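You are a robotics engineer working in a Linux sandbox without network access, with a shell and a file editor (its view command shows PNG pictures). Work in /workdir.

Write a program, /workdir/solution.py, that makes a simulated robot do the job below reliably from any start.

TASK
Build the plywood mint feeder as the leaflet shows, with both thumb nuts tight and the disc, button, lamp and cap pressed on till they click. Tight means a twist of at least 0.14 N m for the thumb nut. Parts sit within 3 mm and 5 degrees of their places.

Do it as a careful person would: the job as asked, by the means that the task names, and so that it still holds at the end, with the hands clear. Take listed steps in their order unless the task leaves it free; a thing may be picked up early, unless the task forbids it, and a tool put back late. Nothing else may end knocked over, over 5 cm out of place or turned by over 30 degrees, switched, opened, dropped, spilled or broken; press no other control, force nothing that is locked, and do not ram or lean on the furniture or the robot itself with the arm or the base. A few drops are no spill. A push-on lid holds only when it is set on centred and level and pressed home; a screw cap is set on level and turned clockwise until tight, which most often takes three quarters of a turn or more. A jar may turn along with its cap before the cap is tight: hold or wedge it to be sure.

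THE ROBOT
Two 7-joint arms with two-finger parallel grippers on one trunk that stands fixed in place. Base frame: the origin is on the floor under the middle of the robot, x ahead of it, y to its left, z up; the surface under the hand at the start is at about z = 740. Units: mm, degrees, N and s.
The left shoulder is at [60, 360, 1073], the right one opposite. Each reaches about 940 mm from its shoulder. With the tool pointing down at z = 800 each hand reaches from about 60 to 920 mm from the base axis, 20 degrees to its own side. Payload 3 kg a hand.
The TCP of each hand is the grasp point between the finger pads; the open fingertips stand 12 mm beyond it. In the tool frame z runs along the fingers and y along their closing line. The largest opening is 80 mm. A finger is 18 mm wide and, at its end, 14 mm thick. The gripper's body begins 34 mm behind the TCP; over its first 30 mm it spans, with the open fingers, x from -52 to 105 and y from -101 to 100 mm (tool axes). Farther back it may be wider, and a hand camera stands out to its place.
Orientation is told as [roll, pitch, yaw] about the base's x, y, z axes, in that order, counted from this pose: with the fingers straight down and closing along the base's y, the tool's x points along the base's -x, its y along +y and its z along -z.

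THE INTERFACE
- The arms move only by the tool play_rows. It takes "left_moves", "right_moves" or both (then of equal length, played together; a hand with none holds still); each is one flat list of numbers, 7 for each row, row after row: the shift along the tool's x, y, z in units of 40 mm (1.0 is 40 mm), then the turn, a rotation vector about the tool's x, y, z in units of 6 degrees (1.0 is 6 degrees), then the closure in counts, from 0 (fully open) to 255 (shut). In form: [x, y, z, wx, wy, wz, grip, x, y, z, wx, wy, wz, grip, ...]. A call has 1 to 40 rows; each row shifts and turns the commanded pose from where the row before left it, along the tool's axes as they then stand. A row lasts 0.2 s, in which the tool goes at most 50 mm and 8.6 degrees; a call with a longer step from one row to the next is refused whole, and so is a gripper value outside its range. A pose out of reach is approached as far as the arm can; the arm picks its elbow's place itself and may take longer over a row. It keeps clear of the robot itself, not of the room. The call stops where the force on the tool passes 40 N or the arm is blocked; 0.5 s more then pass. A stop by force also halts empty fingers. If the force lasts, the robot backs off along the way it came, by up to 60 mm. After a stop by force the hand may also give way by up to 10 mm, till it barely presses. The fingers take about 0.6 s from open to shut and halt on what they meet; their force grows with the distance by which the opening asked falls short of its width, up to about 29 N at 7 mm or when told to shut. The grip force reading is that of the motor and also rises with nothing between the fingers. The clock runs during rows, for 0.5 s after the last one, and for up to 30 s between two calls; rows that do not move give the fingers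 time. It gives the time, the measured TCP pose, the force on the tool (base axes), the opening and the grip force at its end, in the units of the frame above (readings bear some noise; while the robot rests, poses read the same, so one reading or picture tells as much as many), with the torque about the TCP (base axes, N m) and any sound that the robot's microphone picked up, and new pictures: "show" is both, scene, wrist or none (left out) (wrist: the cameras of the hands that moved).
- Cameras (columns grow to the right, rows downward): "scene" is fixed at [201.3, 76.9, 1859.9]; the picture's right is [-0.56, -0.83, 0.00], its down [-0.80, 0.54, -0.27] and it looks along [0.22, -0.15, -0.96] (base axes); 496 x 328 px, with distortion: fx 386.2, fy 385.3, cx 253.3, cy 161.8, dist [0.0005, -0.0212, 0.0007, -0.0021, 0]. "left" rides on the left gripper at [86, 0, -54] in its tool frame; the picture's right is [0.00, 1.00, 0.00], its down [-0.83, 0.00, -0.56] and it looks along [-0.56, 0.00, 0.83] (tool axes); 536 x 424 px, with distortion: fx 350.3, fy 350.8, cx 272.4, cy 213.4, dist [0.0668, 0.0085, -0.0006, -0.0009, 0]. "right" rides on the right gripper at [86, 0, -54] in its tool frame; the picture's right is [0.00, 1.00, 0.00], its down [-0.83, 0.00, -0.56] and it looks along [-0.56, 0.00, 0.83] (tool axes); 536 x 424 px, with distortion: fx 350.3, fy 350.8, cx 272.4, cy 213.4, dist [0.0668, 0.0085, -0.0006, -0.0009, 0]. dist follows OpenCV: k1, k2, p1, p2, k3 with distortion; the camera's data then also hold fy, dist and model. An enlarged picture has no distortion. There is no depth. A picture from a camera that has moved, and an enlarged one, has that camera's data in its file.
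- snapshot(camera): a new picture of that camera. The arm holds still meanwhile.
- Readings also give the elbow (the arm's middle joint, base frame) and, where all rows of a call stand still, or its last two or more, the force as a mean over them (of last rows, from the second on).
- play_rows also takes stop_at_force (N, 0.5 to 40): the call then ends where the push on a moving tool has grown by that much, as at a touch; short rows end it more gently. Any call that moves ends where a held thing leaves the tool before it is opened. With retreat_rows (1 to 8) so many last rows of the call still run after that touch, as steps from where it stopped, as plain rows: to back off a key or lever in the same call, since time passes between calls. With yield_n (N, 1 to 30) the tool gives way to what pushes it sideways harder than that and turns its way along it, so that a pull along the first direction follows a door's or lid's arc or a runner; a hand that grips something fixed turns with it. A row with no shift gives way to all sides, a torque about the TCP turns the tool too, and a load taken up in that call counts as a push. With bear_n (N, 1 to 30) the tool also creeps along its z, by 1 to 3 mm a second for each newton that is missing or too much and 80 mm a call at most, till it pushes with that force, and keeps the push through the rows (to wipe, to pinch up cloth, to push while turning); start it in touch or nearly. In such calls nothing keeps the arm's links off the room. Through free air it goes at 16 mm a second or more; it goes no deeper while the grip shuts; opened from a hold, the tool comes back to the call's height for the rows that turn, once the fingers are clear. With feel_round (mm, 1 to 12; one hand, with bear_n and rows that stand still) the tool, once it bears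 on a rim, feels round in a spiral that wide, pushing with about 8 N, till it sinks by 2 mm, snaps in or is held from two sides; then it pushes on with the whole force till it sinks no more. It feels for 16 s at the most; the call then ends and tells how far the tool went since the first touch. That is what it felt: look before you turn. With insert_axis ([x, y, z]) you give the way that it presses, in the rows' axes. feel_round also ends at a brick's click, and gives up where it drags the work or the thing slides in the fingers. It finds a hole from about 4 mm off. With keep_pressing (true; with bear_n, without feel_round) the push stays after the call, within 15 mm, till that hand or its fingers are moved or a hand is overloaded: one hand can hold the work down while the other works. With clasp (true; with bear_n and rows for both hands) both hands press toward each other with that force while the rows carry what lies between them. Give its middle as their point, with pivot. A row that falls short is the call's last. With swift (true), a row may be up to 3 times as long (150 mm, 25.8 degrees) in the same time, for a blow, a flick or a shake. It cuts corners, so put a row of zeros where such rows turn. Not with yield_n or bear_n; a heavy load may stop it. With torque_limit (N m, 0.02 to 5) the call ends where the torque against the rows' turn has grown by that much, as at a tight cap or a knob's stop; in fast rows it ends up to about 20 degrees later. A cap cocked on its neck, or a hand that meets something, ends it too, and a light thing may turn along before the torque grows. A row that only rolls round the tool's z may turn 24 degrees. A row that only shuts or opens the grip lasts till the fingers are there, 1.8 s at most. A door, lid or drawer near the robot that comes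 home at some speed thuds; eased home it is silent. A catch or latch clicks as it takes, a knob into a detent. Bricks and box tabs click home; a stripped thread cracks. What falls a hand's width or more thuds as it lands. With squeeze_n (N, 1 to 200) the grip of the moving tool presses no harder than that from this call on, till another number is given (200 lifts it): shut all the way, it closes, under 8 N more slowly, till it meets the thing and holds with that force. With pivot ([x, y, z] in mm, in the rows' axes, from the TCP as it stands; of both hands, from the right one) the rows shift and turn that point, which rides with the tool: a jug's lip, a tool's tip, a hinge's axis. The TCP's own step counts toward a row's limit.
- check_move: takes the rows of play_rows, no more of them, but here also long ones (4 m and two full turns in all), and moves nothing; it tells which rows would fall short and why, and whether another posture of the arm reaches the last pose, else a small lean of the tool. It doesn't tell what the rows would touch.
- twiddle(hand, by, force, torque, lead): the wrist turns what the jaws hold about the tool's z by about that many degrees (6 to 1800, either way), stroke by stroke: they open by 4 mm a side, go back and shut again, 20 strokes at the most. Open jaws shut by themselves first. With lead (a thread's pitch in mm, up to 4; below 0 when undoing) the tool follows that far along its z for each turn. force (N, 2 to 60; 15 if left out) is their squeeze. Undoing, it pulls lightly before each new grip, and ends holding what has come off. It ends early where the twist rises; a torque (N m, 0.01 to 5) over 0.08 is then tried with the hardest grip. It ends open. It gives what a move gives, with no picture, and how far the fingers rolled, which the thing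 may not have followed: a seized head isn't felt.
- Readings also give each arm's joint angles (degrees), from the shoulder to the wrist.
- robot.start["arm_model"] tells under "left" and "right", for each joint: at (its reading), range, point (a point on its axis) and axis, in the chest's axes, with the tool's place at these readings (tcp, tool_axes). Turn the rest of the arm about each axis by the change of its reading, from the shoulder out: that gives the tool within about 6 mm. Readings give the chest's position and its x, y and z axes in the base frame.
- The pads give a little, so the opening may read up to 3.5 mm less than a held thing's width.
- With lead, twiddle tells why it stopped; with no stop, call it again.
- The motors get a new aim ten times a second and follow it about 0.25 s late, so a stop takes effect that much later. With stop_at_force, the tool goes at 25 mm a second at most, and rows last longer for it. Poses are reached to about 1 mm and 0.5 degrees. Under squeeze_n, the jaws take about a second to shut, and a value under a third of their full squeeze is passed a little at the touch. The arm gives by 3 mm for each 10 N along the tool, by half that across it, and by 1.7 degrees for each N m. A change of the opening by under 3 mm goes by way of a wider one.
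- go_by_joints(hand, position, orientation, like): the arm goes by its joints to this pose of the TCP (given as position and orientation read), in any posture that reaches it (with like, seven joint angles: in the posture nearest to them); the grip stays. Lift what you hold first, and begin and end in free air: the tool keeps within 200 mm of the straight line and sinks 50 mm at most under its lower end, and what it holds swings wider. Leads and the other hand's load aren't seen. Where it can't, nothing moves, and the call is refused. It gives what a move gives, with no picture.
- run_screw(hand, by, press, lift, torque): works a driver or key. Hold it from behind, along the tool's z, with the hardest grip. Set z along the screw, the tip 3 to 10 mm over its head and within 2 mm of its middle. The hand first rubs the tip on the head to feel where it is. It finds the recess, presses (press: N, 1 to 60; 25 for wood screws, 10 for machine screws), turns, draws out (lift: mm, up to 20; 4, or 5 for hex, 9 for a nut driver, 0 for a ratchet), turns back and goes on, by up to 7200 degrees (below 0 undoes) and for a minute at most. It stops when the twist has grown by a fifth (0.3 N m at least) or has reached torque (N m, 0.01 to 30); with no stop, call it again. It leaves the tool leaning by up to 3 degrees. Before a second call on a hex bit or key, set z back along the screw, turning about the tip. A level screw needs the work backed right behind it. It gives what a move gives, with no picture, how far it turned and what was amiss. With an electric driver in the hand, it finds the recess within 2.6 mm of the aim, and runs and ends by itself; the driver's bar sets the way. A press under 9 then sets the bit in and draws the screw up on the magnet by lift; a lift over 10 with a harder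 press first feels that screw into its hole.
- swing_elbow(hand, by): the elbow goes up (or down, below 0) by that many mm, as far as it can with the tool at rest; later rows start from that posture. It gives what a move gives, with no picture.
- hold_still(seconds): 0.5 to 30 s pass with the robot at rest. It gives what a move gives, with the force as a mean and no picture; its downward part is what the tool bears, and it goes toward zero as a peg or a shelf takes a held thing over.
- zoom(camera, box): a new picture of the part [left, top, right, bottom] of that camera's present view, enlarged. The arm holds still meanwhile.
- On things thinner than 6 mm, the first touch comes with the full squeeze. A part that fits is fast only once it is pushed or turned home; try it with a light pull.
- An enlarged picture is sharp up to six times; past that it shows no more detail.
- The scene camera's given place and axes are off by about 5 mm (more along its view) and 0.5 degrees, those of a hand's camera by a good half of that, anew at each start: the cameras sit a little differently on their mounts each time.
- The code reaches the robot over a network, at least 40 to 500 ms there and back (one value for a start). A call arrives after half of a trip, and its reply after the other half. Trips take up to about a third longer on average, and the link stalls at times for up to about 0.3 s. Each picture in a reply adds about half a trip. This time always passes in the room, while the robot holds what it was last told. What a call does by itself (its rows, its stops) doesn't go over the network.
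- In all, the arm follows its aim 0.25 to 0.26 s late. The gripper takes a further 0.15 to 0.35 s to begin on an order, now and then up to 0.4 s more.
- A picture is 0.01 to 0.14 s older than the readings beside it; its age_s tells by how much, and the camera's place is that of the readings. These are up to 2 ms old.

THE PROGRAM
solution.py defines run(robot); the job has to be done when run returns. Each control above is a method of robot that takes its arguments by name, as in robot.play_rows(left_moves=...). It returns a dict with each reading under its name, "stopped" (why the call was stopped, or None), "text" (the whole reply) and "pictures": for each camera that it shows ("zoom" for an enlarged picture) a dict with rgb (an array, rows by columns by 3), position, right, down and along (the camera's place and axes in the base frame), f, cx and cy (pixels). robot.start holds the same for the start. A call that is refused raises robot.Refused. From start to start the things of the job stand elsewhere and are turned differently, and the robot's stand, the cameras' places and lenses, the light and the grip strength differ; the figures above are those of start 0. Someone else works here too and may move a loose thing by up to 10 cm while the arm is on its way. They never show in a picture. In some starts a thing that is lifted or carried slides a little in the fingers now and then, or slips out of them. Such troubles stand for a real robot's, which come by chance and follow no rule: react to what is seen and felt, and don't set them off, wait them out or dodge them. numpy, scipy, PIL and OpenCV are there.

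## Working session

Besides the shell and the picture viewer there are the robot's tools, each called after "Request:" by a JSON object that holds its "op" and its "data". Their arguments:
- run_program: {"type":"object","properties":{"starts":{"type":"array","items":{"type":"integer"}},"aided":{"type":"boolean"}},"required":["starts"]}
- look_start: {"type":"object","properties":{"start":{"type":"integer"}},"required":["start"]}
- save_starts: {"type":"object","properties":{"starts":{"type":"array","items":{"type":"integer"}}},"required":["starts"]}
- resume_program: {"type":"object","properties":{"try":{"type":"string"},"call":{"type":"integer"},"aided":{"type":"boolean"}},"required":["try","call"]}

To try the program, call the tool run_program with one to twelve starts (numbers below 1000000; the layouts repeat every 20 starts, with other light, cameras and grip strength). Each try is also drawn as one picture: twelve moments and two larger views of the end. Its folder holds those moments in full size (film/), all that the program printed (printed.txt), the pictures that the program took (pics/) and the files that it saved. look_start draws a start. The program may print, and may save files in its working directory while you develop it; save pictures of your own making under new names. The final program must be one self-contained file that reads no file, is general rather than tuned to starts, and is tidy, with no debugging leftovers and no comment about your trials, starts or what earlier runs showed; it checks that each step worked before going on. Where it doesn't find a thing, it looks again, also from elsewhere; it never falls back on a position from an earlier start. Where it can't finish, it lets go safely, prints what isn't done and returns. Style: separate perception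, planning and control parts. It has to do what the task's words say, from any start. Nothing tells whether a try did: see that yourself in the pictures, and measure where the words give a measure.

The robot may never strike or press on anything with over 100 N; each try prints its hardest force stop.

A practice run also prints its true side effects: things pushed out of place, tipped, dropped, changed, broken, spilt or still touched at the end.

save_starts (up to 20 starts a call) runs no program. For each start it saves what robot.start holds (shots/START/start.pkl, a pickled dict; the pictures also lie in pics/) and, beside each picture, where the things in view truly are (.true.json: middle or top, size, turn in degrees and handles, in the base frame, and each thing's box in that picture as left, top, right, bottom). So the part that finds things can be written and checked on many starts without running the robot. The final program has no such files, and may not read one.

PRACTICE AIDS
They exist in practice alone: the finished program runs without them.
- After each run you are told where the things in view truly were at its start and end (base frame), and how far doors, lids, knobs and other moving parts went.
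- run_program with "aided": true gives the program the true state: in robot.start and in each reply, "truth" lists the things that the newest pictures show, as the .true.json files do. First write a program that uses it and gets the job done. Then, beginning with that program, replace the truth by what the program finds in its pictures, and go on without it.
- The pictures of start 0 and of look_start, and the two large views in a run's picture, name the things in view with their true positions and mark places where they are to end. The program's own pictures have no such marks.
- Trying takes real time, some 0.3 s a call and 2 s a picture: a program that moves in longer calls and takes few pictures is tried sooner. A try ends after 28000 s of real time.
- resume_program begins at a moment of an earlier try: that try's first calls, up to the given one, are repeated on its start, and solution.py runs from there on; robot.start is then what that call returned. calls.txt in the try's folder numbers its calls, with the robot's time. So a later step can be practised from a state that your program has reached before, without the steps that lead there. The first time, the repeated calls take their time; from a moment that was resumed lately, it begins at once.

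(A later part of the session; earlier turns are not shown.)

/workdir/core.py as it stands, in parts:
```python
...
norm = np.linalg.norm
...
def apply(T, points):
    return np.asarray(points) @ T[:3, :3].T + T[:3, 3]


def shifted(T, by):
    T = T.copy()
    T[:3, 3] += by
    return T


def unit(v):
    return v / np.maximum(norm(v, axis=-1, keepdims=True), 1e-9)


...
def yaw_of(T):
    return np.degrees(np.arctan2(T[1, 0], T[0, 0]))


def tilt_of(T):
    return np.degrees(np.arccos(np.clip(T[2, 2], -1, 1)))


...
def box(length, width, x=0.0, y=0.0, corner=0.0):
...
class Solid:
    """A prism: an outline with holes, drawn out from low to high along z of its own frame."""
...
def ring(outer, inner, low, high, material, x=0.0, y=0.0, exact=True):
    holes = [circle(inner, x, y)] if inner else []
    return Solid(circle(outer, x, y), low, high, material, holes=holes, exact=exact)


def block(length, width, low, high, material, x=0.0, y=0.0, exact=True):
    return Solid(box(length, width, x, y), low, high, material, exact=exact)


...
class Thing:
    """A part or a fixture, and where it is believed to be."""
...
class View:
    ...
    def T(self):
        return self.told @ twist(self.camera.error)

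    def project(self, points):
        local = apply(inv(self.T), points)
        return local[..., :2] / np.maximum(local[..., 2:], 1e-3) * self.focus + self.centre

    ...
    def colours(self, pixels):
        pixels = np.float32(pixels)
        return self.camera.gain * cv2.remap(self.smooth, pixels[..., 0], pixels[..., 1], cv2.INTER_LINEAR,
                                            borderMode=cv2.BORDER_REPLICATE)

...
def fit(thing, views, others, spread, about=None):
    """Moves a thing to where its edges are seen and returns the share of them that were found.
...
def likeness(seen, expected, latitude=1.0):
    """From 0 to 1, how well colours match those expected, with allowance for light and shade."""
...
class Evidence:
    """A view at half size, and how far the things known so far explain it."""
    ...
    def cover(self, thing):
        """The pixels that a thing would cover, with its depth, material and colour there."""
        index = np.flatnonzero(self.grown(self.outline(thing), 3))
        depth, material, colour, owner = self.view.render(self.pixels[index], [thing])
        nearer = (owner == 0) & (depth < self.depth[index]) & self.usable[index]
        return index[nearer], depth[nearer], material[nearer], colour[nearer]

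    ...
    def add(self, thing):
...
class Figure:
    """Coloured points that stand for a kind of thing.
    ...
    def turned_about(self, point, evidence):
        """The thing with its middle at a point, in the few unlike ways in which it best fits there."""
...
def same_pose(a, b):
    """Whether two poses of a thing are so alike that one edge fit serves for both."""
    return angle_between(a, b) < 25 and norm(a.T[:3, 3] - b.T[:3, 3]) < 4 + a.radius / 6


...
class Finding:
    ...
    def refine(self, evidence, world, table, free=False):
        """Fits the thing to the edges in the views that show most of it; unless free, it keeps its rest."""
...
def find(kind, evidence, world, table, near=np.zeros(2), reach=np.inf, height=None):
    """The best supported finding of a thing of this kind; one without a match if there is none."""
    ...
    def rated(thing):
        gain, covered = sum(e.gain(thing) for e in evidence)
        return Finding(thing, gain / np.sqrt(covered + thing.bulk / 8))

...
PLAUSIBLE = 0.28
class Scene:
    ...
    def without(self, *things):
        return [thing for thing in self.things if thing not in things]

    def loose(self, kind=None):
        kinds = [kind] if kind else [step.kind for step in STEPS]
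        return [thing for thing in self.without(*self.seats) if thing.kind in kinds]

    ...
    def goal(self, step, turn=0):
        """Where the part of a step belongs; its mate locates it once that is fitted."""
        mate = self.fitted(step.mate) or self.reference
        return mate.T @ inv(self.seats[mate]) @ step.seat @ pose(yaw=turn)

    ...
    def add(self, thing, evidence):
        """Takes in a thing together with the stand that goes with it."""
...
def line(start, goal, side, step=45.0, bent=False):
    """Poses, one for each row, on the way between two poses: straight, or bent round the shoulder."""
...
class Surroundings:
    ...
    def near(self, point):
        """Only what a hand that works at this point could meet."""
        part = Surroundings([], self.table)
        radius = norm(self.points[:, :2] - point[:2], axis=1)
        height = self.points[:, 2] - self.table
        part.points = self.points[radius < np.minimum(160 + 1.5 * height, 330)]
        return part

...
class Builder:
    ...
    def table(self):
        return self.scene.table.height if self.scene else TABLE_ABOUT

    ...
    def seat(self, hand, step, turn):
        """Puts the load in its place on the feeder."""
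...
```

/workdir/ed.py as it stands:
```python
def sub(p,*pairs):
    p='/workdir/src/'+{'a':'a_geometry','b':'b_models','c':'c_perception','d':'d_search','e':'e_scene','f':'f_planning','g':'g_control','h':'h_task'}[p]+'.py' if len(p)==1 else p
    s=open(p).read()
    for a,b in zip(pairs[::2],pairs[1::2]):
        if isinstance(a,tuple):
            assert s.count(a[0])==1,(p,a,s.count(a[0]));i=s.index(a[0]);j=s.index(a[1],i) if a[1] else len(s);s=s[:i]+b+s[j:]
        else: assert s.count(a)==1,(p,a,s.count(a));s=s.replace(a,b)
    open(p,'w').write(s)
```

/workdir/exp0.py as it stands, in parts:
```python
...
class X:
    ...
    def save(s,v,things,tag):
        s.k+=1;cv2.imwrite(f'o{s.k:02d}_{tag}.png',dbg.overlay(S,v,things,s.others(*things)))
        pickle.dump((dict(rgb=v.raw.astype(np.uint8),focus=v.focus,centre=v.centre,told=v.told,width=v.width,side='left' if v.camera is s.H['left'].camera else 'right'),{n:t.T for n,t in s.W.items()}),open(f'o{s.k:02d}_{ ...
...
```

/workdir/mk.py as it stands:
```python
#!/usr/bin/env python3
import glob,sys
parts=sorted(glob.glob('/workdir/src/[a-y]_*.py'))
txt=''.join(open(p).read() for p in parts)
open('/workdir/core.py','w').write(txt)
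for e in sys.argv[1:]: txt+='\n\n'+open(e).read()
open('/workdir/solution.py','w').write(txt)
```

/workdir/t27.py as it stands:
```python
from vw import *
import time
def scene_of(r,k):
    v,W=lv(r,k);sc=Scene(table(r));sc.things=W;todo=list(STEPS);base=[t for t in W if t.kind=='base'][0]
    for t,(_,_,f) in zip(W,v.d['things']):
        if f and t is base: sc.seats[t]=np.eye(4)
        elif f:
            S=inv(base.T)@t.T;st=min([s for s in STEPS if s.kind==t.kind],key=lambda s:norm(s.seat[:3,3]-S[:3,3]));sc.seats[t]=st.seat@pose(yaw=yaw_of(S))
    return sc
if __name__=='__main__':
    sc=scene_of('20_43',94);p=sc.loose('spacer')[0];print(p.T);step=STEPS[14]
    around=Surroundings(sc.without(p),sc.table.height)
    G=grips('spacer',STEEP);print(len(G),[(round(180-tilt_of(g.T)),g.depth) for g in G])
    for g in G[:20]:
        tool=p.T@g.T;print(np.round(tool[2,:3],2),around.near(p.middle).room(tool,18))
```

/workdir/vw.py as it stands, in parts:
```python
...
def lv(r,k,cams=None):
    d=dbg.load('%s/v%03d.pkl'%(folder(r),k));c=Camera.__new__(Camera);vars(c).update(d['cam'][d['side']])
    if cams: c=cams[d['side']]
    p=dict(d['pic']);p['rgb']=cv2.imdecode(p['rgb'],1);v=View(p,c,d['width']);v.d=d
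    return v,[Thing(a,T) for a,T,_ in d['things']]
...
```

```bash
cd /workdir && grep -B9 -m1 "grasp Setback stopped" runs/022_start63/log.txt | sed 's/^ *//' | cut -c1-230; echo; grep -B7 -m1 "grasp Setback stopped" runs/022_start70/log.txt | sed 's/^ *//' | cut -c1-230; echo;  grep -B7 -m1 "do not get to the board" runs/022_start73/log.txt | sed 's/^ *//' | cut -c1-230; echo; grep -E "> take\(way\[(brace|board)" runs/022_start63/log.txt runs/022_start73/log.txt | cut -d: -f2 | cut -c1-90
```

```text
#82 271s   R25 [ 339.7 -644.1 1049.8] F[-0.1 -0.2 -0.8] M[ 0.05  0.03 -0.01] w79.6 j7 -35    
#83 272s   R1 [ 341.4 -638.9 1049.7] F[-0.1  0.1  0. ] M[ 0.01 -0.03  0.01] w79.6 j7 -34    
> take(way[board left w70 gap80 room8.0 c4.8 lean0 (544.8 -74.3 756.5 y-91.6 t0.0)])
#85 279s   L28 [556.1 117.2 819.5] F[0.1 0.4 0.3] M[-0.01  0.01 -0.01] w80.0 j7 -122    
= sight(board(556.2 119.6 749.7 y88.6 t0.0), view35, 110) -> True (556.0 120.1 749.7 y88.7 t0.0) belief-truth [-0.04  0.35 -0.29] yaw -0.3 cpu0.5
> grasp(board(556.0 120.1 749.7 y88.7 t0.0), Grip)
#87 282s   L3 [556.6 119.9 779.4] F[-0.1 -1.1  0.1] M[0.01 0.01 0.02] w80.0 j7 -120 {'stop_at_force': 4}   
#88 283s   L1 [555.2 119.  778.3] F[ 0.5  0.2 -0.2] M[ 0.01 -0.01 -0.01] w80.0 j7 -120 {'stop_at_force': 4}   
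#89 285s   L2 [553.4 118.9 762.2] F[ 0.1  0.  -0.3] M[-0.03  0.02  0.01] w80.0 j7 -118 {'stop_at_force': 5} STOP stopped in row 2 (left hand): the force on the tool passed its limit at 40 N (the readings are from after the stop); 
! grasp Setback stopped in row 2 (left hand): the force on the tool passed its limit at 40 N (the readings are from after the stop); the commanded pose is now the measured one

> take(way[cap right w34 gap46 room8.0 c1.6 lean0 (623.8 -53.8 921.2 y115.2 t0.0)])
#437 1152s   R22 [ 466.5 -174.6  812.4] F[0.4 0.7 0.6] M[-0.01  0.    0.  ] w45.5 j7 -30    
= sight(cap(466.3 -175.0 740.0 y105.8 t0.0), view182, 110) -> True (466.2 -174.7 740.0 y104.4 t0.0)  cpu0.4
> grasp(cap(466.2 -174.7 740.0 y104.4 t0.0), Grip)
#439 1155s   R3 [ 464.7 -174.9  768.3] F[0.3 0.4 0.1] M[0.01 0.02 0.02] w45.5 j7 -35 {'stop_at_force': 4}   
#440 1156s   R1 [ 466.7 -175.1  769.6] F[-0.2  0.1 -0.6] M[0. 0. 0.] w45.5 j7 -34 {'stop_at_force': 4}   
#441 1158s   R2 [ 466.7 -175.   752.2] F[-0.3  0.6 -0.1] M[ 0.01  0.   -0.02] w45.5 j7 -37 {'stop_at_force': 5} STOP stopped in row 2 (right hand): the force on the tool passed its limit at 40 N (the readings are from after the st
! grasp Setback stopped in row 2 (right hand): the force on the tool passed its limit at 40 N (the readings are from after the stop); the commanded pose is now the measured one

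> carry_out(step:board)
> take(way[board left w16 gap28 room3.8 c7.4 lean15 (562.5 -87.6 756.2 y-89.3 t0.0)])
#62 210s   L10 [538.4 136.  826.9] F[ 0.7 -0.4 -0.3] M[ 0.01 -0.01 -0.01] w28.0 j7 -135    
= sight(board(535.5 107.7 749.3 y-93.8 t0.0), view30, 110) -> True (534.9 107.9 749.3 y-94.0 t0.0) belief-truth [-0.05 -0.75 -0.69] yaw -0.0 cpu0.5
> grasp(board(534.9 107.9 749.3 y-94.0 t0.0), Grip)
#64 214s   L4 [538.  135.9 778. ] F[-0.6 -0.3  0.6] M[-0.02 -0.01  0.01] w28.0 j7 -134 {'stop_at_force': 4}   
#65 215s   L2 [538.  136.3 769.1] F[-0.2  0.7  0.2] M[-0.01 -0.01 -0.02] w27.9 j7 -134 {'stop_at_force': 5} TOUCH  
! grasp Setback the fingers do not get to the board

  > take(way[board left w70 gap80 room8.0 c4.8 lean0 (544.8 -74.3 756.5 y-91.6 t0.0)])
  > take(way[board right w70 gap80 room8.0 c5.0 lean0 (544.8 -74.3 756.5 y-91.6 t0.0)])
  > take(way[brace left w6 gap18 room7.0 c1.9 lean0 (564.6 -75.4 800.9 y-91.7 t0.0)])
  > take(way[brace left w6 gap18 room7.0 c3.1 lean0 (564.7 -75.1 801.2 y88.2 t0.0)])
  > take(way[brace right w6 gap14 room5.6 c10.4 lean51 (456.8 -71.7 801.0 y88.2 t0.0)])
    > take(way[brace left w30 gap42 room5.6 c4.2 lean20 (393.8 -2.5 1013.1 y24.4 t54.9)])
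  > take(way[brace left w6 gap14 room8.0 c10.7 lean69 (456.8 -71.7 801.0 y88.2 t0.0)])
    > take(way[brace right w30 gap42 room8.0 c4.0 lean20 (518.0 2.5 992.7 y-137.9 t54.5)])
  > take(way[brace right w6 gap14 room5.9 c10.3 lean51 (456.8 -71.7 801.0 y88.2 t0.0)])
    > take(way[brace left w30 gap42 room5.9 c4.2 lean20 (493.8 -2.5 1013.1 y24.4 t54.9)])
  > take(way[brace left w6 gap14 room8.0 c10.8 lean69 (456.8 -71.7 801.0 y88.2 t0.0)])
    > take(way[brace right w30 gap42 room8.0 c4.0 lean20 (435.9 -5.2 998.3 y-163.4 t61.0)]
  > take(way[brace left w6 gap14 room8.0 c10.8 lean76 (456.8 -71.7 801.0 y88.2 t0.0)])
    > take(way[brace right w30 gap42 room8.0 c4.0 lean20 (527.4 -6.6 994.4 y-166.7 t63.7)]
  > take(way[brace right w6 gap14 room5.9 c11.0 lean76 (456.8 -71.7 801.0 y-91.8 t0.0)])
    > take(way[brace left w30 gap42 room5.9 c4.2 lean20 (512.6 6.6 994.4 y13.3 t63.7)])
  > take(way[brace left w6 gap14 room8.0 c11.0 lean69 (456.8 -71.7 801.0 y-91.8 t0.0)])
    > take(way[brace right w30 gap42 room8.0 c4.0 lean20 (418.0 2.5 992.7 y-137.9 t54.5)])
  > take(way[brace right w6 gap14 room5.8 c11.1 lean43 (456.8 -71.7 801.0 y-91.8 t0.0)])
    > take(way[brace left w30 gap42 room5.8 c4.2 lean20 (493.1 -1.4 1023.2 y13.7 t54.9)])
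  > take(way[brace right w6 gap14 room5.6 c11.1 lean71 (456.8 -71.7 801.0 y-91.8 t0.0)])
    > take(way[brace left w30 gap42 room5.6 c4.2 lean20 (495.7 -2.5 1031.5 y39.3 t82.7)])
  > take(way[brace left w6 gap14 room8.0 c11.2 lean43 (456.8 -71.7 801.0 y-91.8 t0.0)])
    > take(way[brace right w30 gap42 room8.0 c4.0 lean20 (546.9 1.4 1023.2 y-166.3 t54.9)]
  > take(way[brace right w6 gap14 room6.0 c11.3 lean71 (456.8 -71.7 801.0 y-91.8 t0.0)])
    > take(way[brace left w30 gap42 room6.0 c4.2 lean20 (395.7 -2.5 1031.5 y39.3 t82.7)])
  > take(way[brace left w6 gap14 room8.0 c10.7 lean69 (456.8 -71.7 801.0 y88.2 t0.0)])
    > take(way[brace right w30 gap42 room8.0 c4.0 lean20 (518.0 2.5 992.7 y-137.9 t54.5)])
  > take(way[board left w16 gap28 room3.8 c7.4 lean15 (562.5 -87.6 756.2 y-89.3 t0.0)])
  > take(way[board right w16 gap28 room3.9 c7.8 lean15 (562.5 -87.6 756.2 y-89.3 t0.0)])
  > take(way[board left w16 gap24 room2.0 c10.8 lean30 (562.5 -87.6 756.2 y-89.3 t0.0)])
  > take(way[brace left w6 gap18 room7.0 c1.9 lean0 (583.4 -87.3 800.6 y-89.2 t0.0)])
  > take(way[brace left w6 gap18 room7.0 c3.1 lean0 (583.2 -87.2 800.8 y-89.0 t0.0)])
  > take(way[brace right w6 gap14 room4.0 c10.0 lean54 (475.2 -88.7 801.0 y90.7 t0.0)])
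    > take(way[brace left w30 gap42 room4.0 c5.2 lean20 (478.1 -5.1 1015.5 y14.8 t53.9)])
  > take(way[brace right w6 gap14 room8.0 c10.1 lean66 (475.2 -88.7 801.0 y90.7 t0.0)])
    > take(way[brace left w30 gap42 room8.0 c2.3 lean0 (454.3 5.6 1002.6 y-8.5 t63.3)])
```

```bash
cd /workdir && ls runs/022_start63 | grep -v pkl; sed -n '88,91p' runs/022_start63/calls.txt | cut -c1-300; grep -A7 "> grasp(brace(5[3-9]" runs/022_start63/log.txt | grep -E "grasp\(|#|!" | sed 's/^ *//' | cut -c1-135 | head -34
```

```text
calls.txt
film
film.png
log.txt
pics
printed.txt
solution.py
88 283.3 s play_rows
89 285.0 s play_rows
90 291.7 s play_rows
91 292.1 s check_move
> grasp(brace(538.9 53.7 754.1 y95.2 t89.7), Grip)
#190 517s   L3 [553.1  73.9 775.5] F[0.3 0.5 0. ] M[-0.01  0.02  0.  ] w41.9 j7 -116 {'stop_at_force': 4}   
#191 518s   L1 [551.   76.7 775.7] F[ 0.5  0.2 -0.7] M[0.   0.   0.01] w41.9 j7 -117 {'stop_at_force': 4}   
#192 520s   L2 [551.9  77.6 764.7] F[0.  0.4 1.3] M[ 0.    0.01 -0.01] w41.9 j7 -118 {'stop_at_force': 5} TOUCH  
! grasp Setback the fingers do not get to the brace
! take Setback the fingers do not get to the brace
! take Setback the fingers do not get to the brace
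> grasp(brace(539.0 53.1 754.1 y95.2 t89.7), Grip)
#200 545s   R3 [552.9  76.  774.7] F[0.4 0.1 0.7] M[0.   0.01 0.03] w42.1 j7 -49 {'stop_at_force': 4}   
#201 546s   R1 [551.3  76.1 775.4] F[-0.4 -1.  -0.7] M[-0.01 -0.01  0.02] w42.1 j7 -49 {'stop_at_force': 4}   
#202 548s   R2 [551.6  78.  764.8] F[-0.2  0.   1. ] M[ 0.01  0.05 -0.01] w42.1 j7 -49 {'stop_at_force': 5} STOP stopped in row 2 (righ
! grasp Setback stopped in row 2 (right hand): the force on the tool passed its limit at 40 N (the readings are from after the stop); t
! take Setback stopped in row 2 (right hand): the force on the tool passed its limit at 40 N (the readings are from after the stop); th
! take Setback stopped in row 2 (right hand): the force on the tool passed its limit at 40 N (the readings are from after the stop); th
> grasp(brace(538.8 53.6 754.1 y95.2 t89.7), Grip)
#210 575s   L3 [552.4  76.3 774. ] F[-0.6 -0.4 -0.1] M[-0.02  0.03  0.  ] w41.9 j7 -117 {'stop_at_force': 4}   
#211 577s   L2 [552.1  76.6 764.8] F[ 0.1  0.5 -0.1] M[-0.01  0.02  0.01] w41.9 j7 -118 {'stop_at_force': 5} TOUCH  
! grasp Setback the fingers do not get to the brace
! take Setback the fingers do not get to the brace
! take Setback the fingers do not get to the brace
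> grasp(brace(539.1 53.0 754.1 y95.3 t89.7), Grip)
#219 602s   R3 [554.1  77.3 777.8] F[0.2 0.2 0.9] M[ 0.   -0.01  0.01] w42.0 j7 -50 {'stop_at_force': 4}   
#220 603s   R1 [550.8  77.2 775.7] F[-0.4 -0.3 -0.6] M[0.03 0.03 0.01] w42.0 j7 -50 {'stop_at_force': 4}   
#221 604s   R1 [552.   75.9 774.6] F[-0.1  0.1 -0.5] M[ 0.    0.   -0.01] w42.0 j7 -50 {'stop_at_force': 4}   
#222 606s   R2 [552.1  76.8 764.7] F[-0.1  0.3  2.8] M[ 0.02  0.05 -0.01] w42.0 j7 -50 {'stop_at_force': 5} STOP stopped in row 2 (righ
! grasp Setback stopped in row 2 (right hand): the force on the tool passed its limit at 40 N (the readings are from after the stop); t
! take Setback stopped in row 2 (right hand): the force on the tool passed its limit at 40 N (the readings are from after the stop); th
! take Setback stopped in row 2 (right hand): the force on the tool passed its limit at 40 N (the readings are from after the stop); th
> grasp(brace(539.0 53.1 754.1 y95.3 t89.7), Grip)
#230 633s   R3 [550.1  77.1 775.6] F[ 0.5 -0.2  0.3] M[-0.02 -0.01  0.02] w41.9 j7 -50 {'stop_at_force': 4}   
#231 634s   R1 [551.1  77.1 776. ] F[0.6 0.7 0.9] M[-0.02  0.    0.01] w41.9 j7 -50 {'stop_at_force': 4}   
#232 636s   R2 [551.7  76.2 765. ] F[0.1 0.7 0.9] M[ 0.   -0.03  0.  ] w41.9 j7 -50 {'stop_at_force': 5} STOP stopped in row 2 (right h
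! grasp Setback stopped in row 2 (right hand): the force on the tool passed its limit at 40 N (the readings are from after the stop); t
! take Setback stopped in row 2 (right hand): the force on the tool passed its limit at 40 N (the readings are from after the stop); th
```

```bash
cd /workdir && grep -n "= sight(brace(5[3-9]" runs/022_start63/log.txt | head -3 | cut -c1-150; python3 vw.py 22_63:35:board 22_73:30:board "22_63:58,59,60,61:brace,board riser" 
```

```text
331:      = sight(brace(538.9 53.7 754.1 y95.2 t89.7), view57, 110) -> True (538.9 53.7 754.1 y95.2 t89.7) belief-truth [-0.17  0.06  0.21] yaw 0.2 cp
349:      = sight(brace(538.9 53.7 754.1 y95.2 t89.7), view58, 110) -> True (539.0 53.1 754.1 y95.2 t89.7) belief-truth [-0.08 -0.56  0.21] yaw 0.2 cp
367:      = sight(brace(539.0 53.1 754.1 y95.2 t89.7), view59, 110) -> True (538.8 53.6 754.1 y95.2 t89.7) belief-truth [-0.25 -0.01  0.21] yaw 0.2 cp
```

View /workdir/v/a.png

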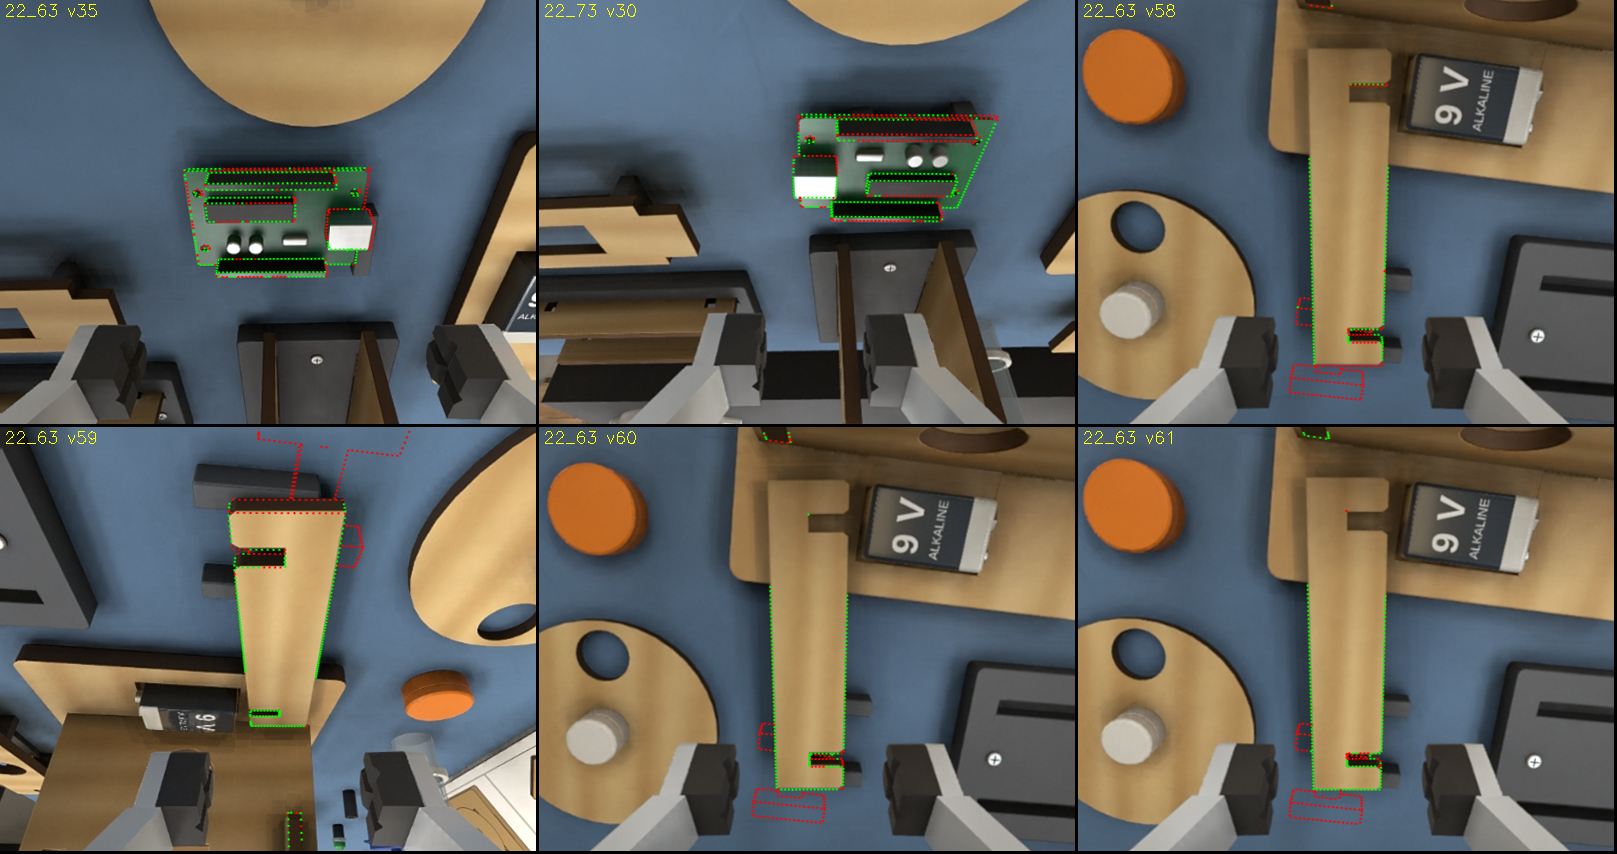

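```bash
cd /workdir && for a in "60 spacer" "70 disc" "63 bridge"; do set -- $a; echo == $a; awk "/FORCED DROP $2/{f=1} f" runs/022_start$1/log.txt | grep -E "find|closer|glimpse|look_round|missing|survey|sight_feeder" | sed 's/^ *//; s/\[[0-9]*\], \[[0-9]*\], Table//; s/\[Evidence[^]]*\]//' | cut -c1-130 | head -${3:-16}; done
```

```text
== 60 spacer
> closer([323.27 -81.42 759.89], 400)
< closer [view105]
= find(spacer, , [323.27 -81.42 759.89], 300) -> Finding spacer(0.0 0.0 0.0 y0.0 t0.0) match 0.00 cpu0.1
> look_round(spacer(289.1 -85.6 739.9 y122.2 t0.0), None)
< look_round False
> survey(spacer)
> find_feeder()
> closer([480.62 -38.83 854.11], 330, None)
< closer [view106]
= sight_feeder(view106, 0.70) -> True deck(480.5 -39.2 831.7 y-93.9 t0.0) belief-truth [ 0.5  -0.19 -0.68] yaw 0.1 cpu0.4
= find(spacer, ) -> Finding spacer(548.6 -331.3 746.3 y-85.1 t90.0) match 0.05 cpu2.9
> closer([ 536.11 -332.39  746.32])
< closer [view119]
= find(spacer, ) -> Finding spacer(560.3 -329.5 746.3 y-90.6 t90.0) match 0.11 cpu4.0
missing ['spacer'] cpu12.1
> find_feeder()
== 70 disc
> closer([668.99  43.6  760.03], 400)
< closer [view96]
= find(disc, , [668.99  43.6  760.03], 300) -> Finding disc(0.0 0.0 0.0 y0.0 t0.0) match 0.00 cpu0.1
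> look_round(disc(745.0 155.5 740.0 y-90.2 t0.0), None)
< look_round False
> survey(disc)
> find_feeder()
> closer([626.44 -27.99 854.31], 330, None)
< closer [view97]
= sight_feeder(view97, 0.70) -> True deck(626.1 -28.0 831.8 y-94.8 t0.0) belief-truth [ 0.09 -0.02 -0.55] yaw 0.2 cpu0.5
= find(disc, ) -> Finding disc(0.0 0.0 0.0 y0.0 t0.0) match 0.00 cpu0.9
missing ['disc'] cpu6.7
> find_feeder()
> closer([626.09 -28.02 854.45], 330, None)
< closer [view110]
= sight_feeder(view110, 0.70) -> True deck(626.4 -28.2 831.9 y-94.8 t0.0) belief-truth [ 0.43 -0.18 -0.48] yaw 0.2 cpu0.4
== 63 bridge
> closer([451.92 -95.56 759.71], 400)
< closer [view85]
= find(bridge, , [451.92 -95.56 759.71], 300) -> Finding bridge(0.0 0.0 0.0 y0.0 t0.0) match 0.00 cpu0.1
> look_round(bridge(382.1 -90.0 755.7 y180.0 t0.0), None)
< look_round False
> survey(bridge)
> find_feeder()
> closer([510.73 -73.34 750.54], 330, None)
< closer [view86]
= sight_feeder(view86, 0.70) -> True base(510.5 -73.8 739.7 y-91.8 t0.0) belief-truth [ 0.47 -0.8  -0.3 ] yaw 0.2 cpu0.4
= find(bridge, ) -> Finding bridge(511.6 262.2 755.7 y-179.9 t0.0) match 0.50 cpu2.8
> closer([511.63 262.16 758.71])
< closer [view99]
= find(bridge, ) -> Finding bridge(511.3 261.9 755.7 y0.0 t0.0) match 0.30 cpu3.3
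= find(plate, ) -> Finding plate(562.9 33.0 755.7 y101.4 t0.0) match 0.07 cpu2.9
> closer([562.95  32.97 758.71])
```

```bash
cd /workdir && python3 vw.py "22_60:105,106:bridge,deck,plate riser" "22_70:96,97:deck,base" "22_63:85,86:base,wall,brace"
```

```text
(no output)
```

View /workdir/v/a.png

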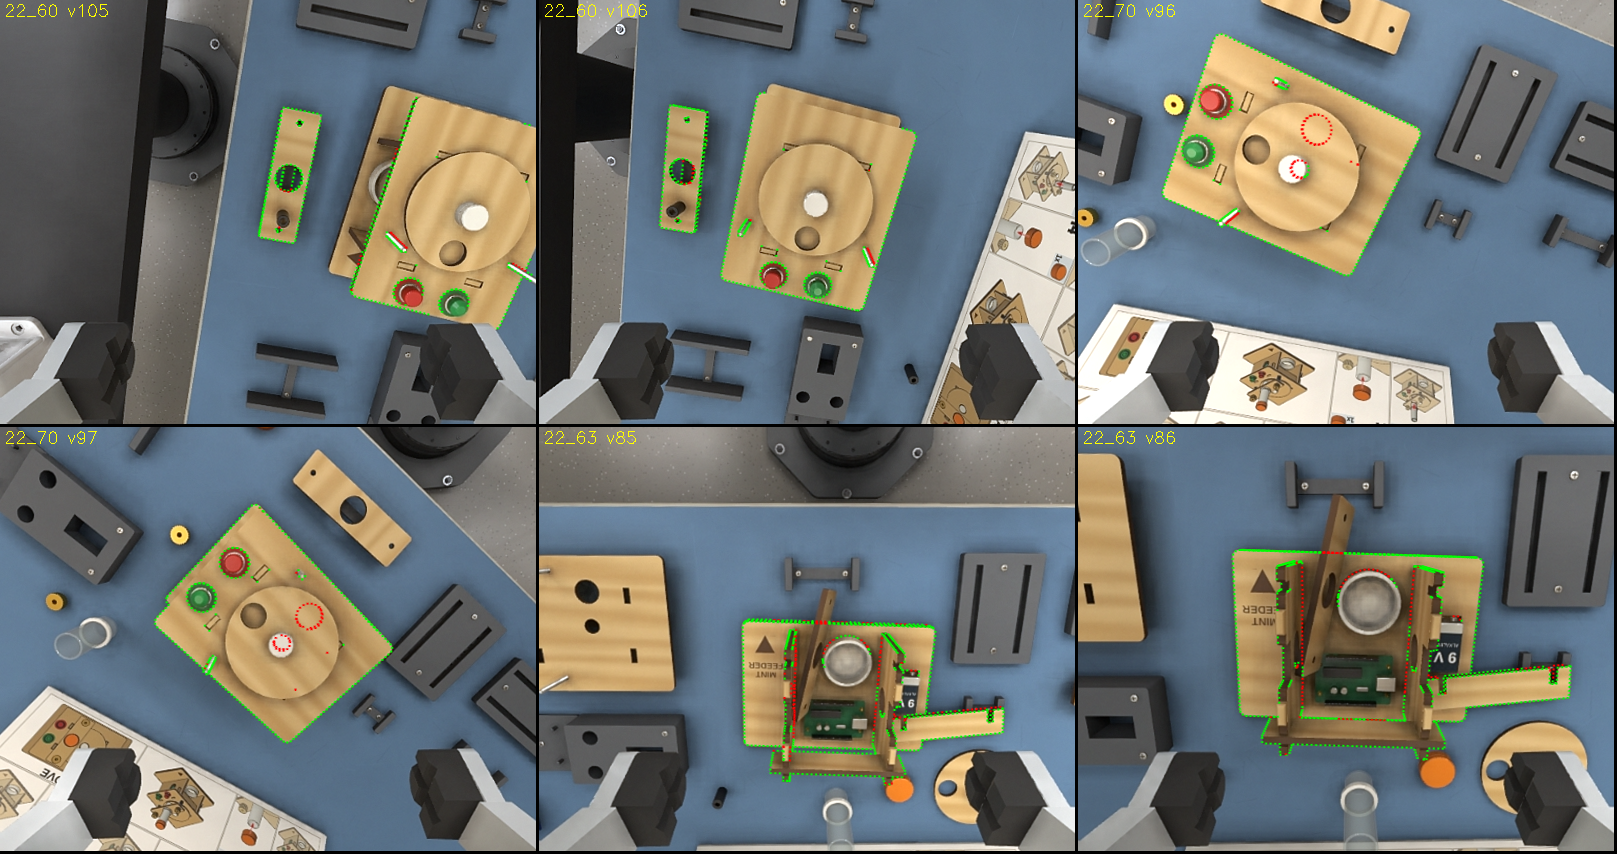

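```bash
cd /workdir && cat src/c_perception.py | sed -n '/^class View/,/^def calibrate/p'
```

```text
class View:
    """A picture without distortion, together with the hand that took it."""

    def __init__(self, picture, camera, width):
        self.camera, self.width = camera, width
        self.focus = np.array([picture["f"], picture.get("fy", picture["f"])])
        self.centre = np.array([picture["cx"], picture["cy"]])
        self.raw = np.float32(picture["rgb"])
        self.size = np.array(self.raw.shape[1::-1])
        if "dist" in picture:
            dist, corner = np.array(picture["dist"]), norm(self.size / 2 / self.focus)
            given = np.vstack([np.c_[np.diag(self.focus), self.centre], UP])
            self.focus = self.focus * max(1, 1 + 0.8 * dist[0] * corner ** 2 + 0.8 * dist[1] * corner ** 4)
            wanted = np.vstack([np.c_[np.diag(self.focus), self.centre], UP])
            maps = cv2.initUndistortRectifyMap(given, dist, None, wanted, tuple(self.size), cv2.CV_32FC1)
            self.raw = cv2.remap(self.raw, *maps, cv2.INTER_CUBIC, borderMode=cv2.BORDER_REPLICATE)
        self.smooth = cv2.GaussianBlur(self.raw, (0, 0), 0.8)
        self.told = shifted(picture_pose(picture), -camera.offset)
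        self.tool = self.told @ inv(camera.mount)

    @property
    def T(self):
        return self.told @ twist(self.camera.error)

    def project(self, points):
        local = apply(inv(self.T), points)
        return local[..., :2] / np.maximum(local[..., 2:], 1e-3) * self.focus + self.centre

    def rays(self, pixels):
        """Rays of unit depth."""
        return np.c_[(pixels - self.centre) / self.focus, np.ones(len(pixels))] @ self.T[:3, :3].T

    def inside(self, pixels, margin=0.0):
        return ((pixels >= margin) & (pixels <= self.size - 1 - margin)).all(-1)

    def colours(self, pixels):
        pixels = np.float32(pixels)
        return self.camera.gain * cv2.remap(self.smooth, pixels[..., 0], pixels[..., 1], cv2.INTER_LINEAR,
                                            borderMode=cv2.BORDER_REPLICATE)

    def render(self, pixels, things):
        """Depth, material, colour and index of the thing that the models show at these pixels."""
        eye, rays = self.T[:3, 3], self.rays(pixels)
        depth = np.full(len(rays), 1e4)
        material = np.zeros(len(rays), int)
        level = np.ones(len(rays))
        owner = np.full(len(rays), -1)
        directions = unit(rays)
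        for k, thing in enumerate([*things, hand_model(self.tool, self.width)]):
            to = thing.T[:3, 3] - eye
            near = np.flatnonzero(to @ to - (directions @ to) ** 2 < thing.radius ** 2)
            for solid in thing.solids if len(near) else ():
                T = thing.T @ solid.at
                index, far, normal, side = solid.cast(apply(inv(T), eye), rays[near] @ T[:3, :3], depth[near])
                index = near[index]
                depth[index], owner[index], level[index] = far, k, normal @ T[2, :3]
                material[index] = np.where(side, MATERIAL[solid.side], MATERIAL[solid.face])
        return depth, material, shaded(material, level), owner


class Edges:
    """The edges that a thing should show in a view, and how the picture responds across each."""

    STEP = 0.5

    def __init__(self, view, thing, others, reach):
        self.view = view
        eye = view.T[:3, 3]
        scale = view.focus[0] / norm(thing.T[:3, 3] - eye)
        points, directions = [], []
        for solid in thing.solids:
            if solid.exact:
                step = max(4 / scale, thing.radius / 60)
                p, d = solid.edges(apply(inv(thing.T @ solid.at), eye), step)
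                points.append(apply(solid.at, p))
                directions.append(d @ solid.at[:3, :3].T)
        points, directions = np.vstack(points), np.vstack(directions)
        world = apply(thing.T, points)
        pixels = view.project(world)
        along = view.project(apply(thing.T, points + 0.1 * directions)) - pixels
        keep = view.inside(pixels, 4) & (norm(along, axis=1) > 0.015 * scale)
        points, world, pixels, across = points[keep], world[keep], pixels[keep], unit(along[keep])[:, ::-1] * [1, -1]
        depth = apply(inv(view.T), world)[:, 2]
        sides = np.vstack([pixels + k * across for k in (-1.3, 1.3, -0.2, 0.2)])
        far, material, colour, _ = (a.reshape(4, len(pixels), *a.shape[1:])
                                    for a in view.render(sides, [thing, *others]))
        weights, contrast = self.telling_colour(colour[0], colour[1])
        keep = ((far[2:].max(0) > depth - 0.7) & (far[2:].min(0) < depth + 0.7 + 2 / scale)
                & (material != MATERIAL["hand"]).all(0) & (contrast > 1.6))
        self.points, self.pixels, self.across = points[keep], pixels[keep], across[keep]
        self.materials = material[:2, keep].T
        self.weight = np.minimum(contrast[keep] / 6, 1)
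        self.scale = view.focus[0] / depth[keep]
        self.half = int(min(reach * scale + 3, 120) / self.STEP)
        self.response = self.respond(weights[keep]) if keep.any() else np.zeros((0, 2 * self.half + 1))

    @staticmethod
    def telling_colour(first, second):
        """The mix of channels that tells two colours apart whatever the shade, and how well it does."""
        spread = 16 * np.eye(3) + sum(0.04 * c[:, :, None] * c[:, None] + 0.001 * (c ** 2)[:, :, None] * np.eye(3)
                                      for c in (first, second))
        weights = np.linalg.solve(spread, (second - first)[..., None])[..., 0]
        contrast = (weights * (second - first)).sum(1)
        return weights / np.maximum(contrast, 1e-6)[:, None], np.sqrt(contrast)

    def respond(self, weights):
        s = np.arange(-self.half - 2, self.half + 3) * self.STEP
        line = self.pixels[:, None] + self.across[:, None] * s[:, None]
        profile = (self.view.colours(line) * weights[:, None]).sum(2)
        return (profile[:, 4:] - profile[:, :-4]) * self.view.inside(line[:, 2:-2], 1)

    def offsets(self, T):
        """How far across each edge the model moves if the thing is at T, in pixels."""
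        return ((self.view.project(apply(T, self.points)) - self.pixels) * self.across).sum(1)

    def support(self, offsets, blur):
        """How well the picture shows edges at each row of offsets."""
        peaks = np.float32(np.clip(self.response / 0.3, 0, 1.5) ** 0.7)
        width = blur * np.median(self.scale) / self.STEP
        if width > 0.7:
            peaks = cv2.dilate(peaks, np.ones((1, 2 * int(width / 2) + 1)))
            peaks = cv2.GaussianBlur(peaks, (2 * int(2 * width) + 1, 1), width / 1.5)
        column = np.clip(np.rint(offsets / self.STEP).astype(int) + self.half, 0, 2 * self.half)
        return peaks[np.arange(len(peaks)), column] @ self.weight

    def nearest(self, offsets, window):
        """The offsets of the edges found within a window round those given, and how clear each is, from 0 to 1."""
        s = (np.arange(2 * self.half + 1) - self.half) * self.STEP
        r = self.response
        peak = np.zeros(r.shape, bool)
        peak[:, 1:-1] = (r[:, 1:-1] >= r[:, :-2]) & (r[:, 1:-1] > r[:, 2:]) & (r[:, 1:-1] > 0.09)
        away = (s - offsets[:, None]) / window[:, None]
        merit = np.where(peak & (abs(away) < 1), r * (1 - 0.6 * away ** 2), 0)
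        row, k = np.arange(len(r)), np.clip(merit.argmax(1), 1, len(s) - 2)
        a, b, c = r[row, k - 1], r[row, k], r[row, k + 1]
        between = np.clip(0.5 * (a - c) / np.minimum(a - 2 * b + c, -1e-6), -1, 1)
        return s[k] + self.STEP * between, np.minimum(b / 0.22, 1) * (merit.max(1) > 0)


def fit(thing, views, others, spread, about=None):
    """Moves a thing to where its edges are seen and returns the share of them that were found.

    The spread tells how far it may be off in the six directions of the frame called about.
    """
    spread = np.maximum(np.array(spread, float), 1e-3)
    about = frame(thing.T[:3, 3], np.eye(3)) if about is None else about
    local = inv(about) @ thing.T
    lever = np.r_[1, 1, 1, np.radians([thing.radius + norm(local[:3, 3])] * 3)]
    chance = np.random.default_rng(0)
    x, quality = np.zeros(6), 0.0
    doubt = min(2.5 * norm(spread * lever), 30.0)

    def placed(v):
        return about @ twist(v) @ local

    for reach in [r for r in (doubt, doubt / 2, doubt / 5) if r > 1.2] + [1.2, 0.6]:
        thing.T = placed(x)
        sets = [e for e in (Edges(view, thing, others, reach) for view in views) if len(e.points) > 4]
        if not sets:
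            return 0.0
        slopes = [np.stack([e.offsets(placed(x + 0.01 * d)) * 100 for d in np.eye(6)], 1) for e in sets]
        step = np.zeros(6)
        for share in (1, 0.4, 0.15) if reach > 0.6 else ():
            tries = step + chance.normal(size=(700, 6)) * spread * share * min(1.2, 2 * reach / doubt)
            tries[0] = step
            merit = sum(e.support(tries @ J.T, reach * share / 8) for e, J in zip(sets, slopes))
            merit = merit / sum(e.weight.sum() for e in sets) - 0.006 * (((x + tries) / spread) ** 2).sum(1)
            step = tries[merit.argmax()]
        for window in (0.6, 0.4, 0.3):
            A, b = np.diag(spread ** -2), -x / spread ** 2
            found = 0.0
            for e, J in zip(sets, slopes):
                limit = np.maximum(window * e.scale, 1.5 + window)
                seen, clear = e.nearest(J @ step, limit)
                noise = np.maximum(0.05 * e.scale, 0.35)
                w = e.weight * clear / (noise ** 2 + (seen - J @ step) ** 2) * min(0.3, 60 / len(J))
                A, b = A + J.T @ (J * w[:, None]), b + J.T @ (seen * w)
                found += e.weight @ (clear * (abs(seen - J @ step) < np.maximum(0.3 * e.scale, 1.0)))
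            step = np.linalg.solve(A, b)
        x = x + step
        quality = found / sum(e.weight.sum() for e in sets)
    thing.T = placed(x)
    return quality


def calibrate(sightings, world):
```

```bash
cd /workdir && cat > t36.py <<'EOF'
from t27 import *
from PIL import Image
# rectified top view of the board at z=6 and spacer colours
ims=[]
for r,k in (('22_63',35),('22_73',30)):
    v,W=lv(r,k);b=[t for t in W if t.kind=='board'][0]
    for z in (5.5,8):
        x,y=np.meshgrid(np.arange(-40,40,.2),np.arange(25,-25,-.2));P=apply(b.T,np.c_[x.ravel(),y.ravel(),np.full(x.size,z)])
        px=v.project(P).astype(np.float32);im=cv2.remap(cv2.imdecode(v.d['pic']['rgb'],1),px[:,0].reshape(x.shape),px[:,1].reshape(x.shape),cv2.INTER_CUBIC)
        for g in range(-30,40,10): cv2.line(im,(int((g+40)*5),0),(int((g+40)*5),12),(255,255,0),1)
        for g in range(-20,30,10): cv2.line(im,(0,int((25-g)*5)),(12,int((25-g)*5)),(255,255,0),1)
        ims.append(im)
Image.fromarray(np.vstack([np.hstack(ims[:2]),np.hstack(ims[2:])])).save('v/a.png')
for k in (105,106):
    v,W=lv('22_60',k)
    for z in (765,772,780,786): print(k,z,v.colours(v.project(np.array([[333,-80,z]])+5*unit((v.T[:3,3]-[333,-80,z])*[1,1,0]))).round(),end=' ')
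    print()
EOF
python3 t36.py
```

```text
105 765 [[[44. 33. 20.]]] 105 772 [[[44. 36. 25.]]] 105 780 [[[43. 37. 28.]]] 105 786 [[[46. 42. 36.]]] 
106 765 [[[30. 21. 11.]]] 106 772 [[[33. 26. 16.]]] 106 780 [[[34. 28. 21.]]] 106 786 [[[48. 46. 42.]]] 
```

View /workdir/v/a.png

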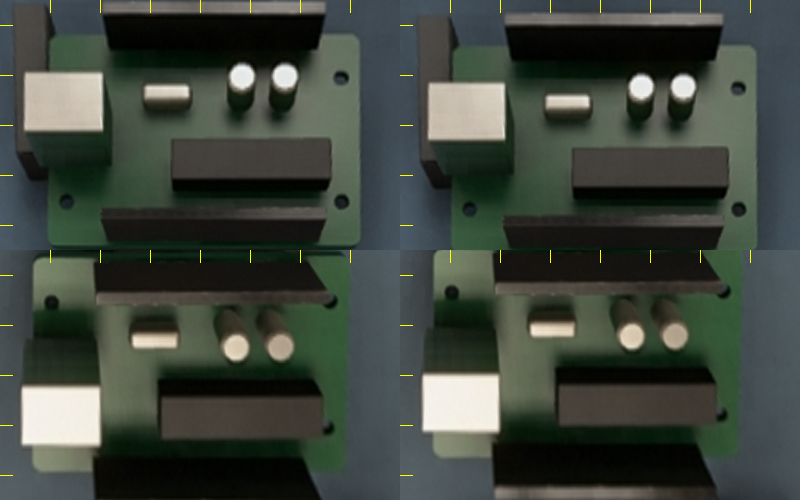

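```bash
cd /workdir && cat > e1.py <<'EOF'
from ed import sub
sub('b','''            *[block(45.8, 2.6, 1.6, 9.8, "black", 2.2, y) for y in (-21, 21)]]''',
'''            *[block(45.8, 2.6, 1.6, 9.8, "black", 2.2, y) for y in (-21, 21)],
            block(9.5, 4, 1.6, 5.6, "steel", -7, 6.6, False),
            *[ring(5.5, 0, 1.6, 8.7, "steel", x, 7.5, False) for x in (8, 16.6)]]''',
'''    "holder": [Solid(box(74, 124''','''    "bump": [block(18, 14, 0, 1, "hand", exact=False)],
    "holder": [Solid(box(74, 124''')
sub('d',
'''    """A view at half size, and how far the things known so far explain it."""

    def __init__(self, view, things, table):
        self.view = view
''','''    """A view at half size, and how far the things known so far explain it.

    Leniency, from 0 to 1, is how far a pixel that nothing explains speaks for a thing of another colour.
    """

    def __init__(self, view, things, table, leniency=0.0):
        self.view, self.leniency = view, leniency
''',
('''        """By how many pixels a thing would explain''','''    def add(self, thing):'''),
'''        """By how many pixels a thing would explain the view better, and how many it would change."""
        index, _, _, colour = self.cover(thing)
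        like = np.maximum(likeness(self.seen[index], colour), self.leniency * (1 - self.known[index]))
        changed = likeness(self.colour[index], colour) < 0.8
        return np.array([(like - self.known[index])[changed].sum(), changed.sum()])

''',
'''        printed = self.kind == "leaflet"
''','',
'''printed * (1 - known))''','''max(self.kind == "leaflet", e.leniency) * (1 - known))''',
'''        match = likeness(e.seen[index], self.colours[point]) > 0.7
''','''        match = (likeness(e.seen[index], self.colours[point]) > 0.7) | (chance.random(len(index)) < e.leniency / 4)
''',
'''        return found


    def climb''','''        return found

    def climb''',
'''def find_fallen(kind, evidence, world, table, near, reach):
    """The best supported finding of a thing that may also lean on others, from several views of it."""''',
'''def find_fallen(kind, evidence, world, table, near, reach, guesses=()):
    """The best supported finding of a thing that may also lean on others or lie near one of some guessed poses."""''',
('''    if not starts:
        return plain''','''    return best if best.merit'''),
'''    figure = Figure(kind)
    found = [rated(figure.climb(thing, evidence, table.height)) for thing in starts]
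    for best in sorted(found, key=lambda finding: -finding.merit)[:1]:
        found += [rated(figure.climb(thing, evidence, table.height))
                  for thing in figure.turned_about(best.thing.middle, evidence)]
    short = []
    for finding in sorted(found, key=lambda finding: -finding.merit):
        if len(short) < 5 and not any(same_pose(finding.thing, other.thing) for other in short):
            short.append(finding)
    guessed = [Thing(kind, T) for T in guesses]
    guessed.sort(key=lambda thing: -fit(thing, [e.view for e in evidence], world, (5, 5, 4, 4, 4, 6)))
    short += map(Finding, guessed[:2])
    best = max((finding.refine(evidence, world, table, True) for finding in short),
               key=lambda finding: finding.merit, default=plain)
''')
sub('e',
('''    def locate(self, part, views''','''    def sight_held'''),
'''    def over_seat(self, part):
        """Poses at which a part that is due might have come to rest if it fell over its seat."""
        step = self.due
        shifts = itertools.product((0, 12, 12j, -12, -12j), np.linspace(2, step.entry + 3, 2 + step.entry // 15))
        return [shifted(self.goal(step), (aside.real, aside.imag, z)) for aside, z in shifts if part.kind == step.kind]

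    def locate(self, part, views, near, leniency):
        """Looks for a part that may lie in any way, in views from several sides; tells whether it is found."""
        world = self.without(part)
        evidence = [Evidence(view, world, self.table, leniency) for view in views]
        guesses = [T for T in self.over_seat(part) if norm(T[:2, 3] - near[:2]) < 60]
        found = find_fallen(part.kind, evidence, world, self.table, near, 60, guesses)
        part.T = found.thing.T if found.match > PLAUSIBLE else part.T
        return found.match > PLAUSIBLE

    def glimpse(self, part, views, near, leniency=0.0):
        """About where a part shows in these views, in a list that is empty if it does not."""
        world = self.without(part)
        evidence = [Evidence(view, world, self.table, leniency) for view in views]
        found = find(part.kind, evidence, world, self.table, near, 350)
        return [found.thing.middle] if found.gain > 0 else []

''')
EOF
python3 e1.py && python3 mk.py && cat > t37.py <<'EOF'
from t27 import *
def go(r,kind,ks,near,len_=0):
    sc=scene_of(r,ks[0]);p=sc.loose(kind)[0];V=[lv(r,k)[0] for k in ks];t=time.time()
    if kind=='spacer': p=min(sc.loose(kind),key=lambda p:p.T[0,3])
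    print(r,kind,'glimpse',sc.glimpse(p,V[:1],np.array(near),len_),end=' ')
    W=sc.without(p);E=[Evidence(v,W,sc.table,len_) for v in V]
    f=find_fallen(kind,E,W,sc.table,np.array(near),60,[T for T in sc.over_seat(p) if norm(T[:2,3]-near[:2])<60])
    print(np.round(f.thing.middle,1),'tilt %.0f yaw %.0f match %.2f edges %.2f %.0fs'%(tilt_of(f.thing.T),yaw_of(f.thing.T),f.match,f.edges,time.time()-t))
go('22_70','disc',[96,97,110],[626.,-18,850])
go('22_60','spacer',[105,106],[333.,-80,770])
go('22_60','spacer',[105,106],[333.,-80,770],.8)
go('22_63','bridge',[85,86],[460.,-90,770])
go('22_63','bridge',[85,86],[460.,-90,770],.8)
EOF
python3 t37.py
```

```text
22_70 disc glimpse [] [626.8 -19.9 848.6] tilt 10 yaw -95 match 0.21 edges 0.93 10s
22_60 spacer glimpse [array([ 558.18, -305.92,  769.5 ])] [-0.   0.  12.5] tilt 0 yaw 0 match 0.00 edges 0.00 1s
22_60 spacer glimpse [array([333.58, -80.32, 771.5 ])] [334.  -81.3 768.5] tilt 0 yaw -125 match 0.36 edges 0.70 3s
22_63 bridge glimpse [] [0. 0. 3.] tilt 0 yaw 0 match 0.00 edges 0.00 1s
22_63 bridge glimpse [] [463.3 -97.8 773.7] tilt 73 yaw 60 match 0.65 edges 0.87 5s
```

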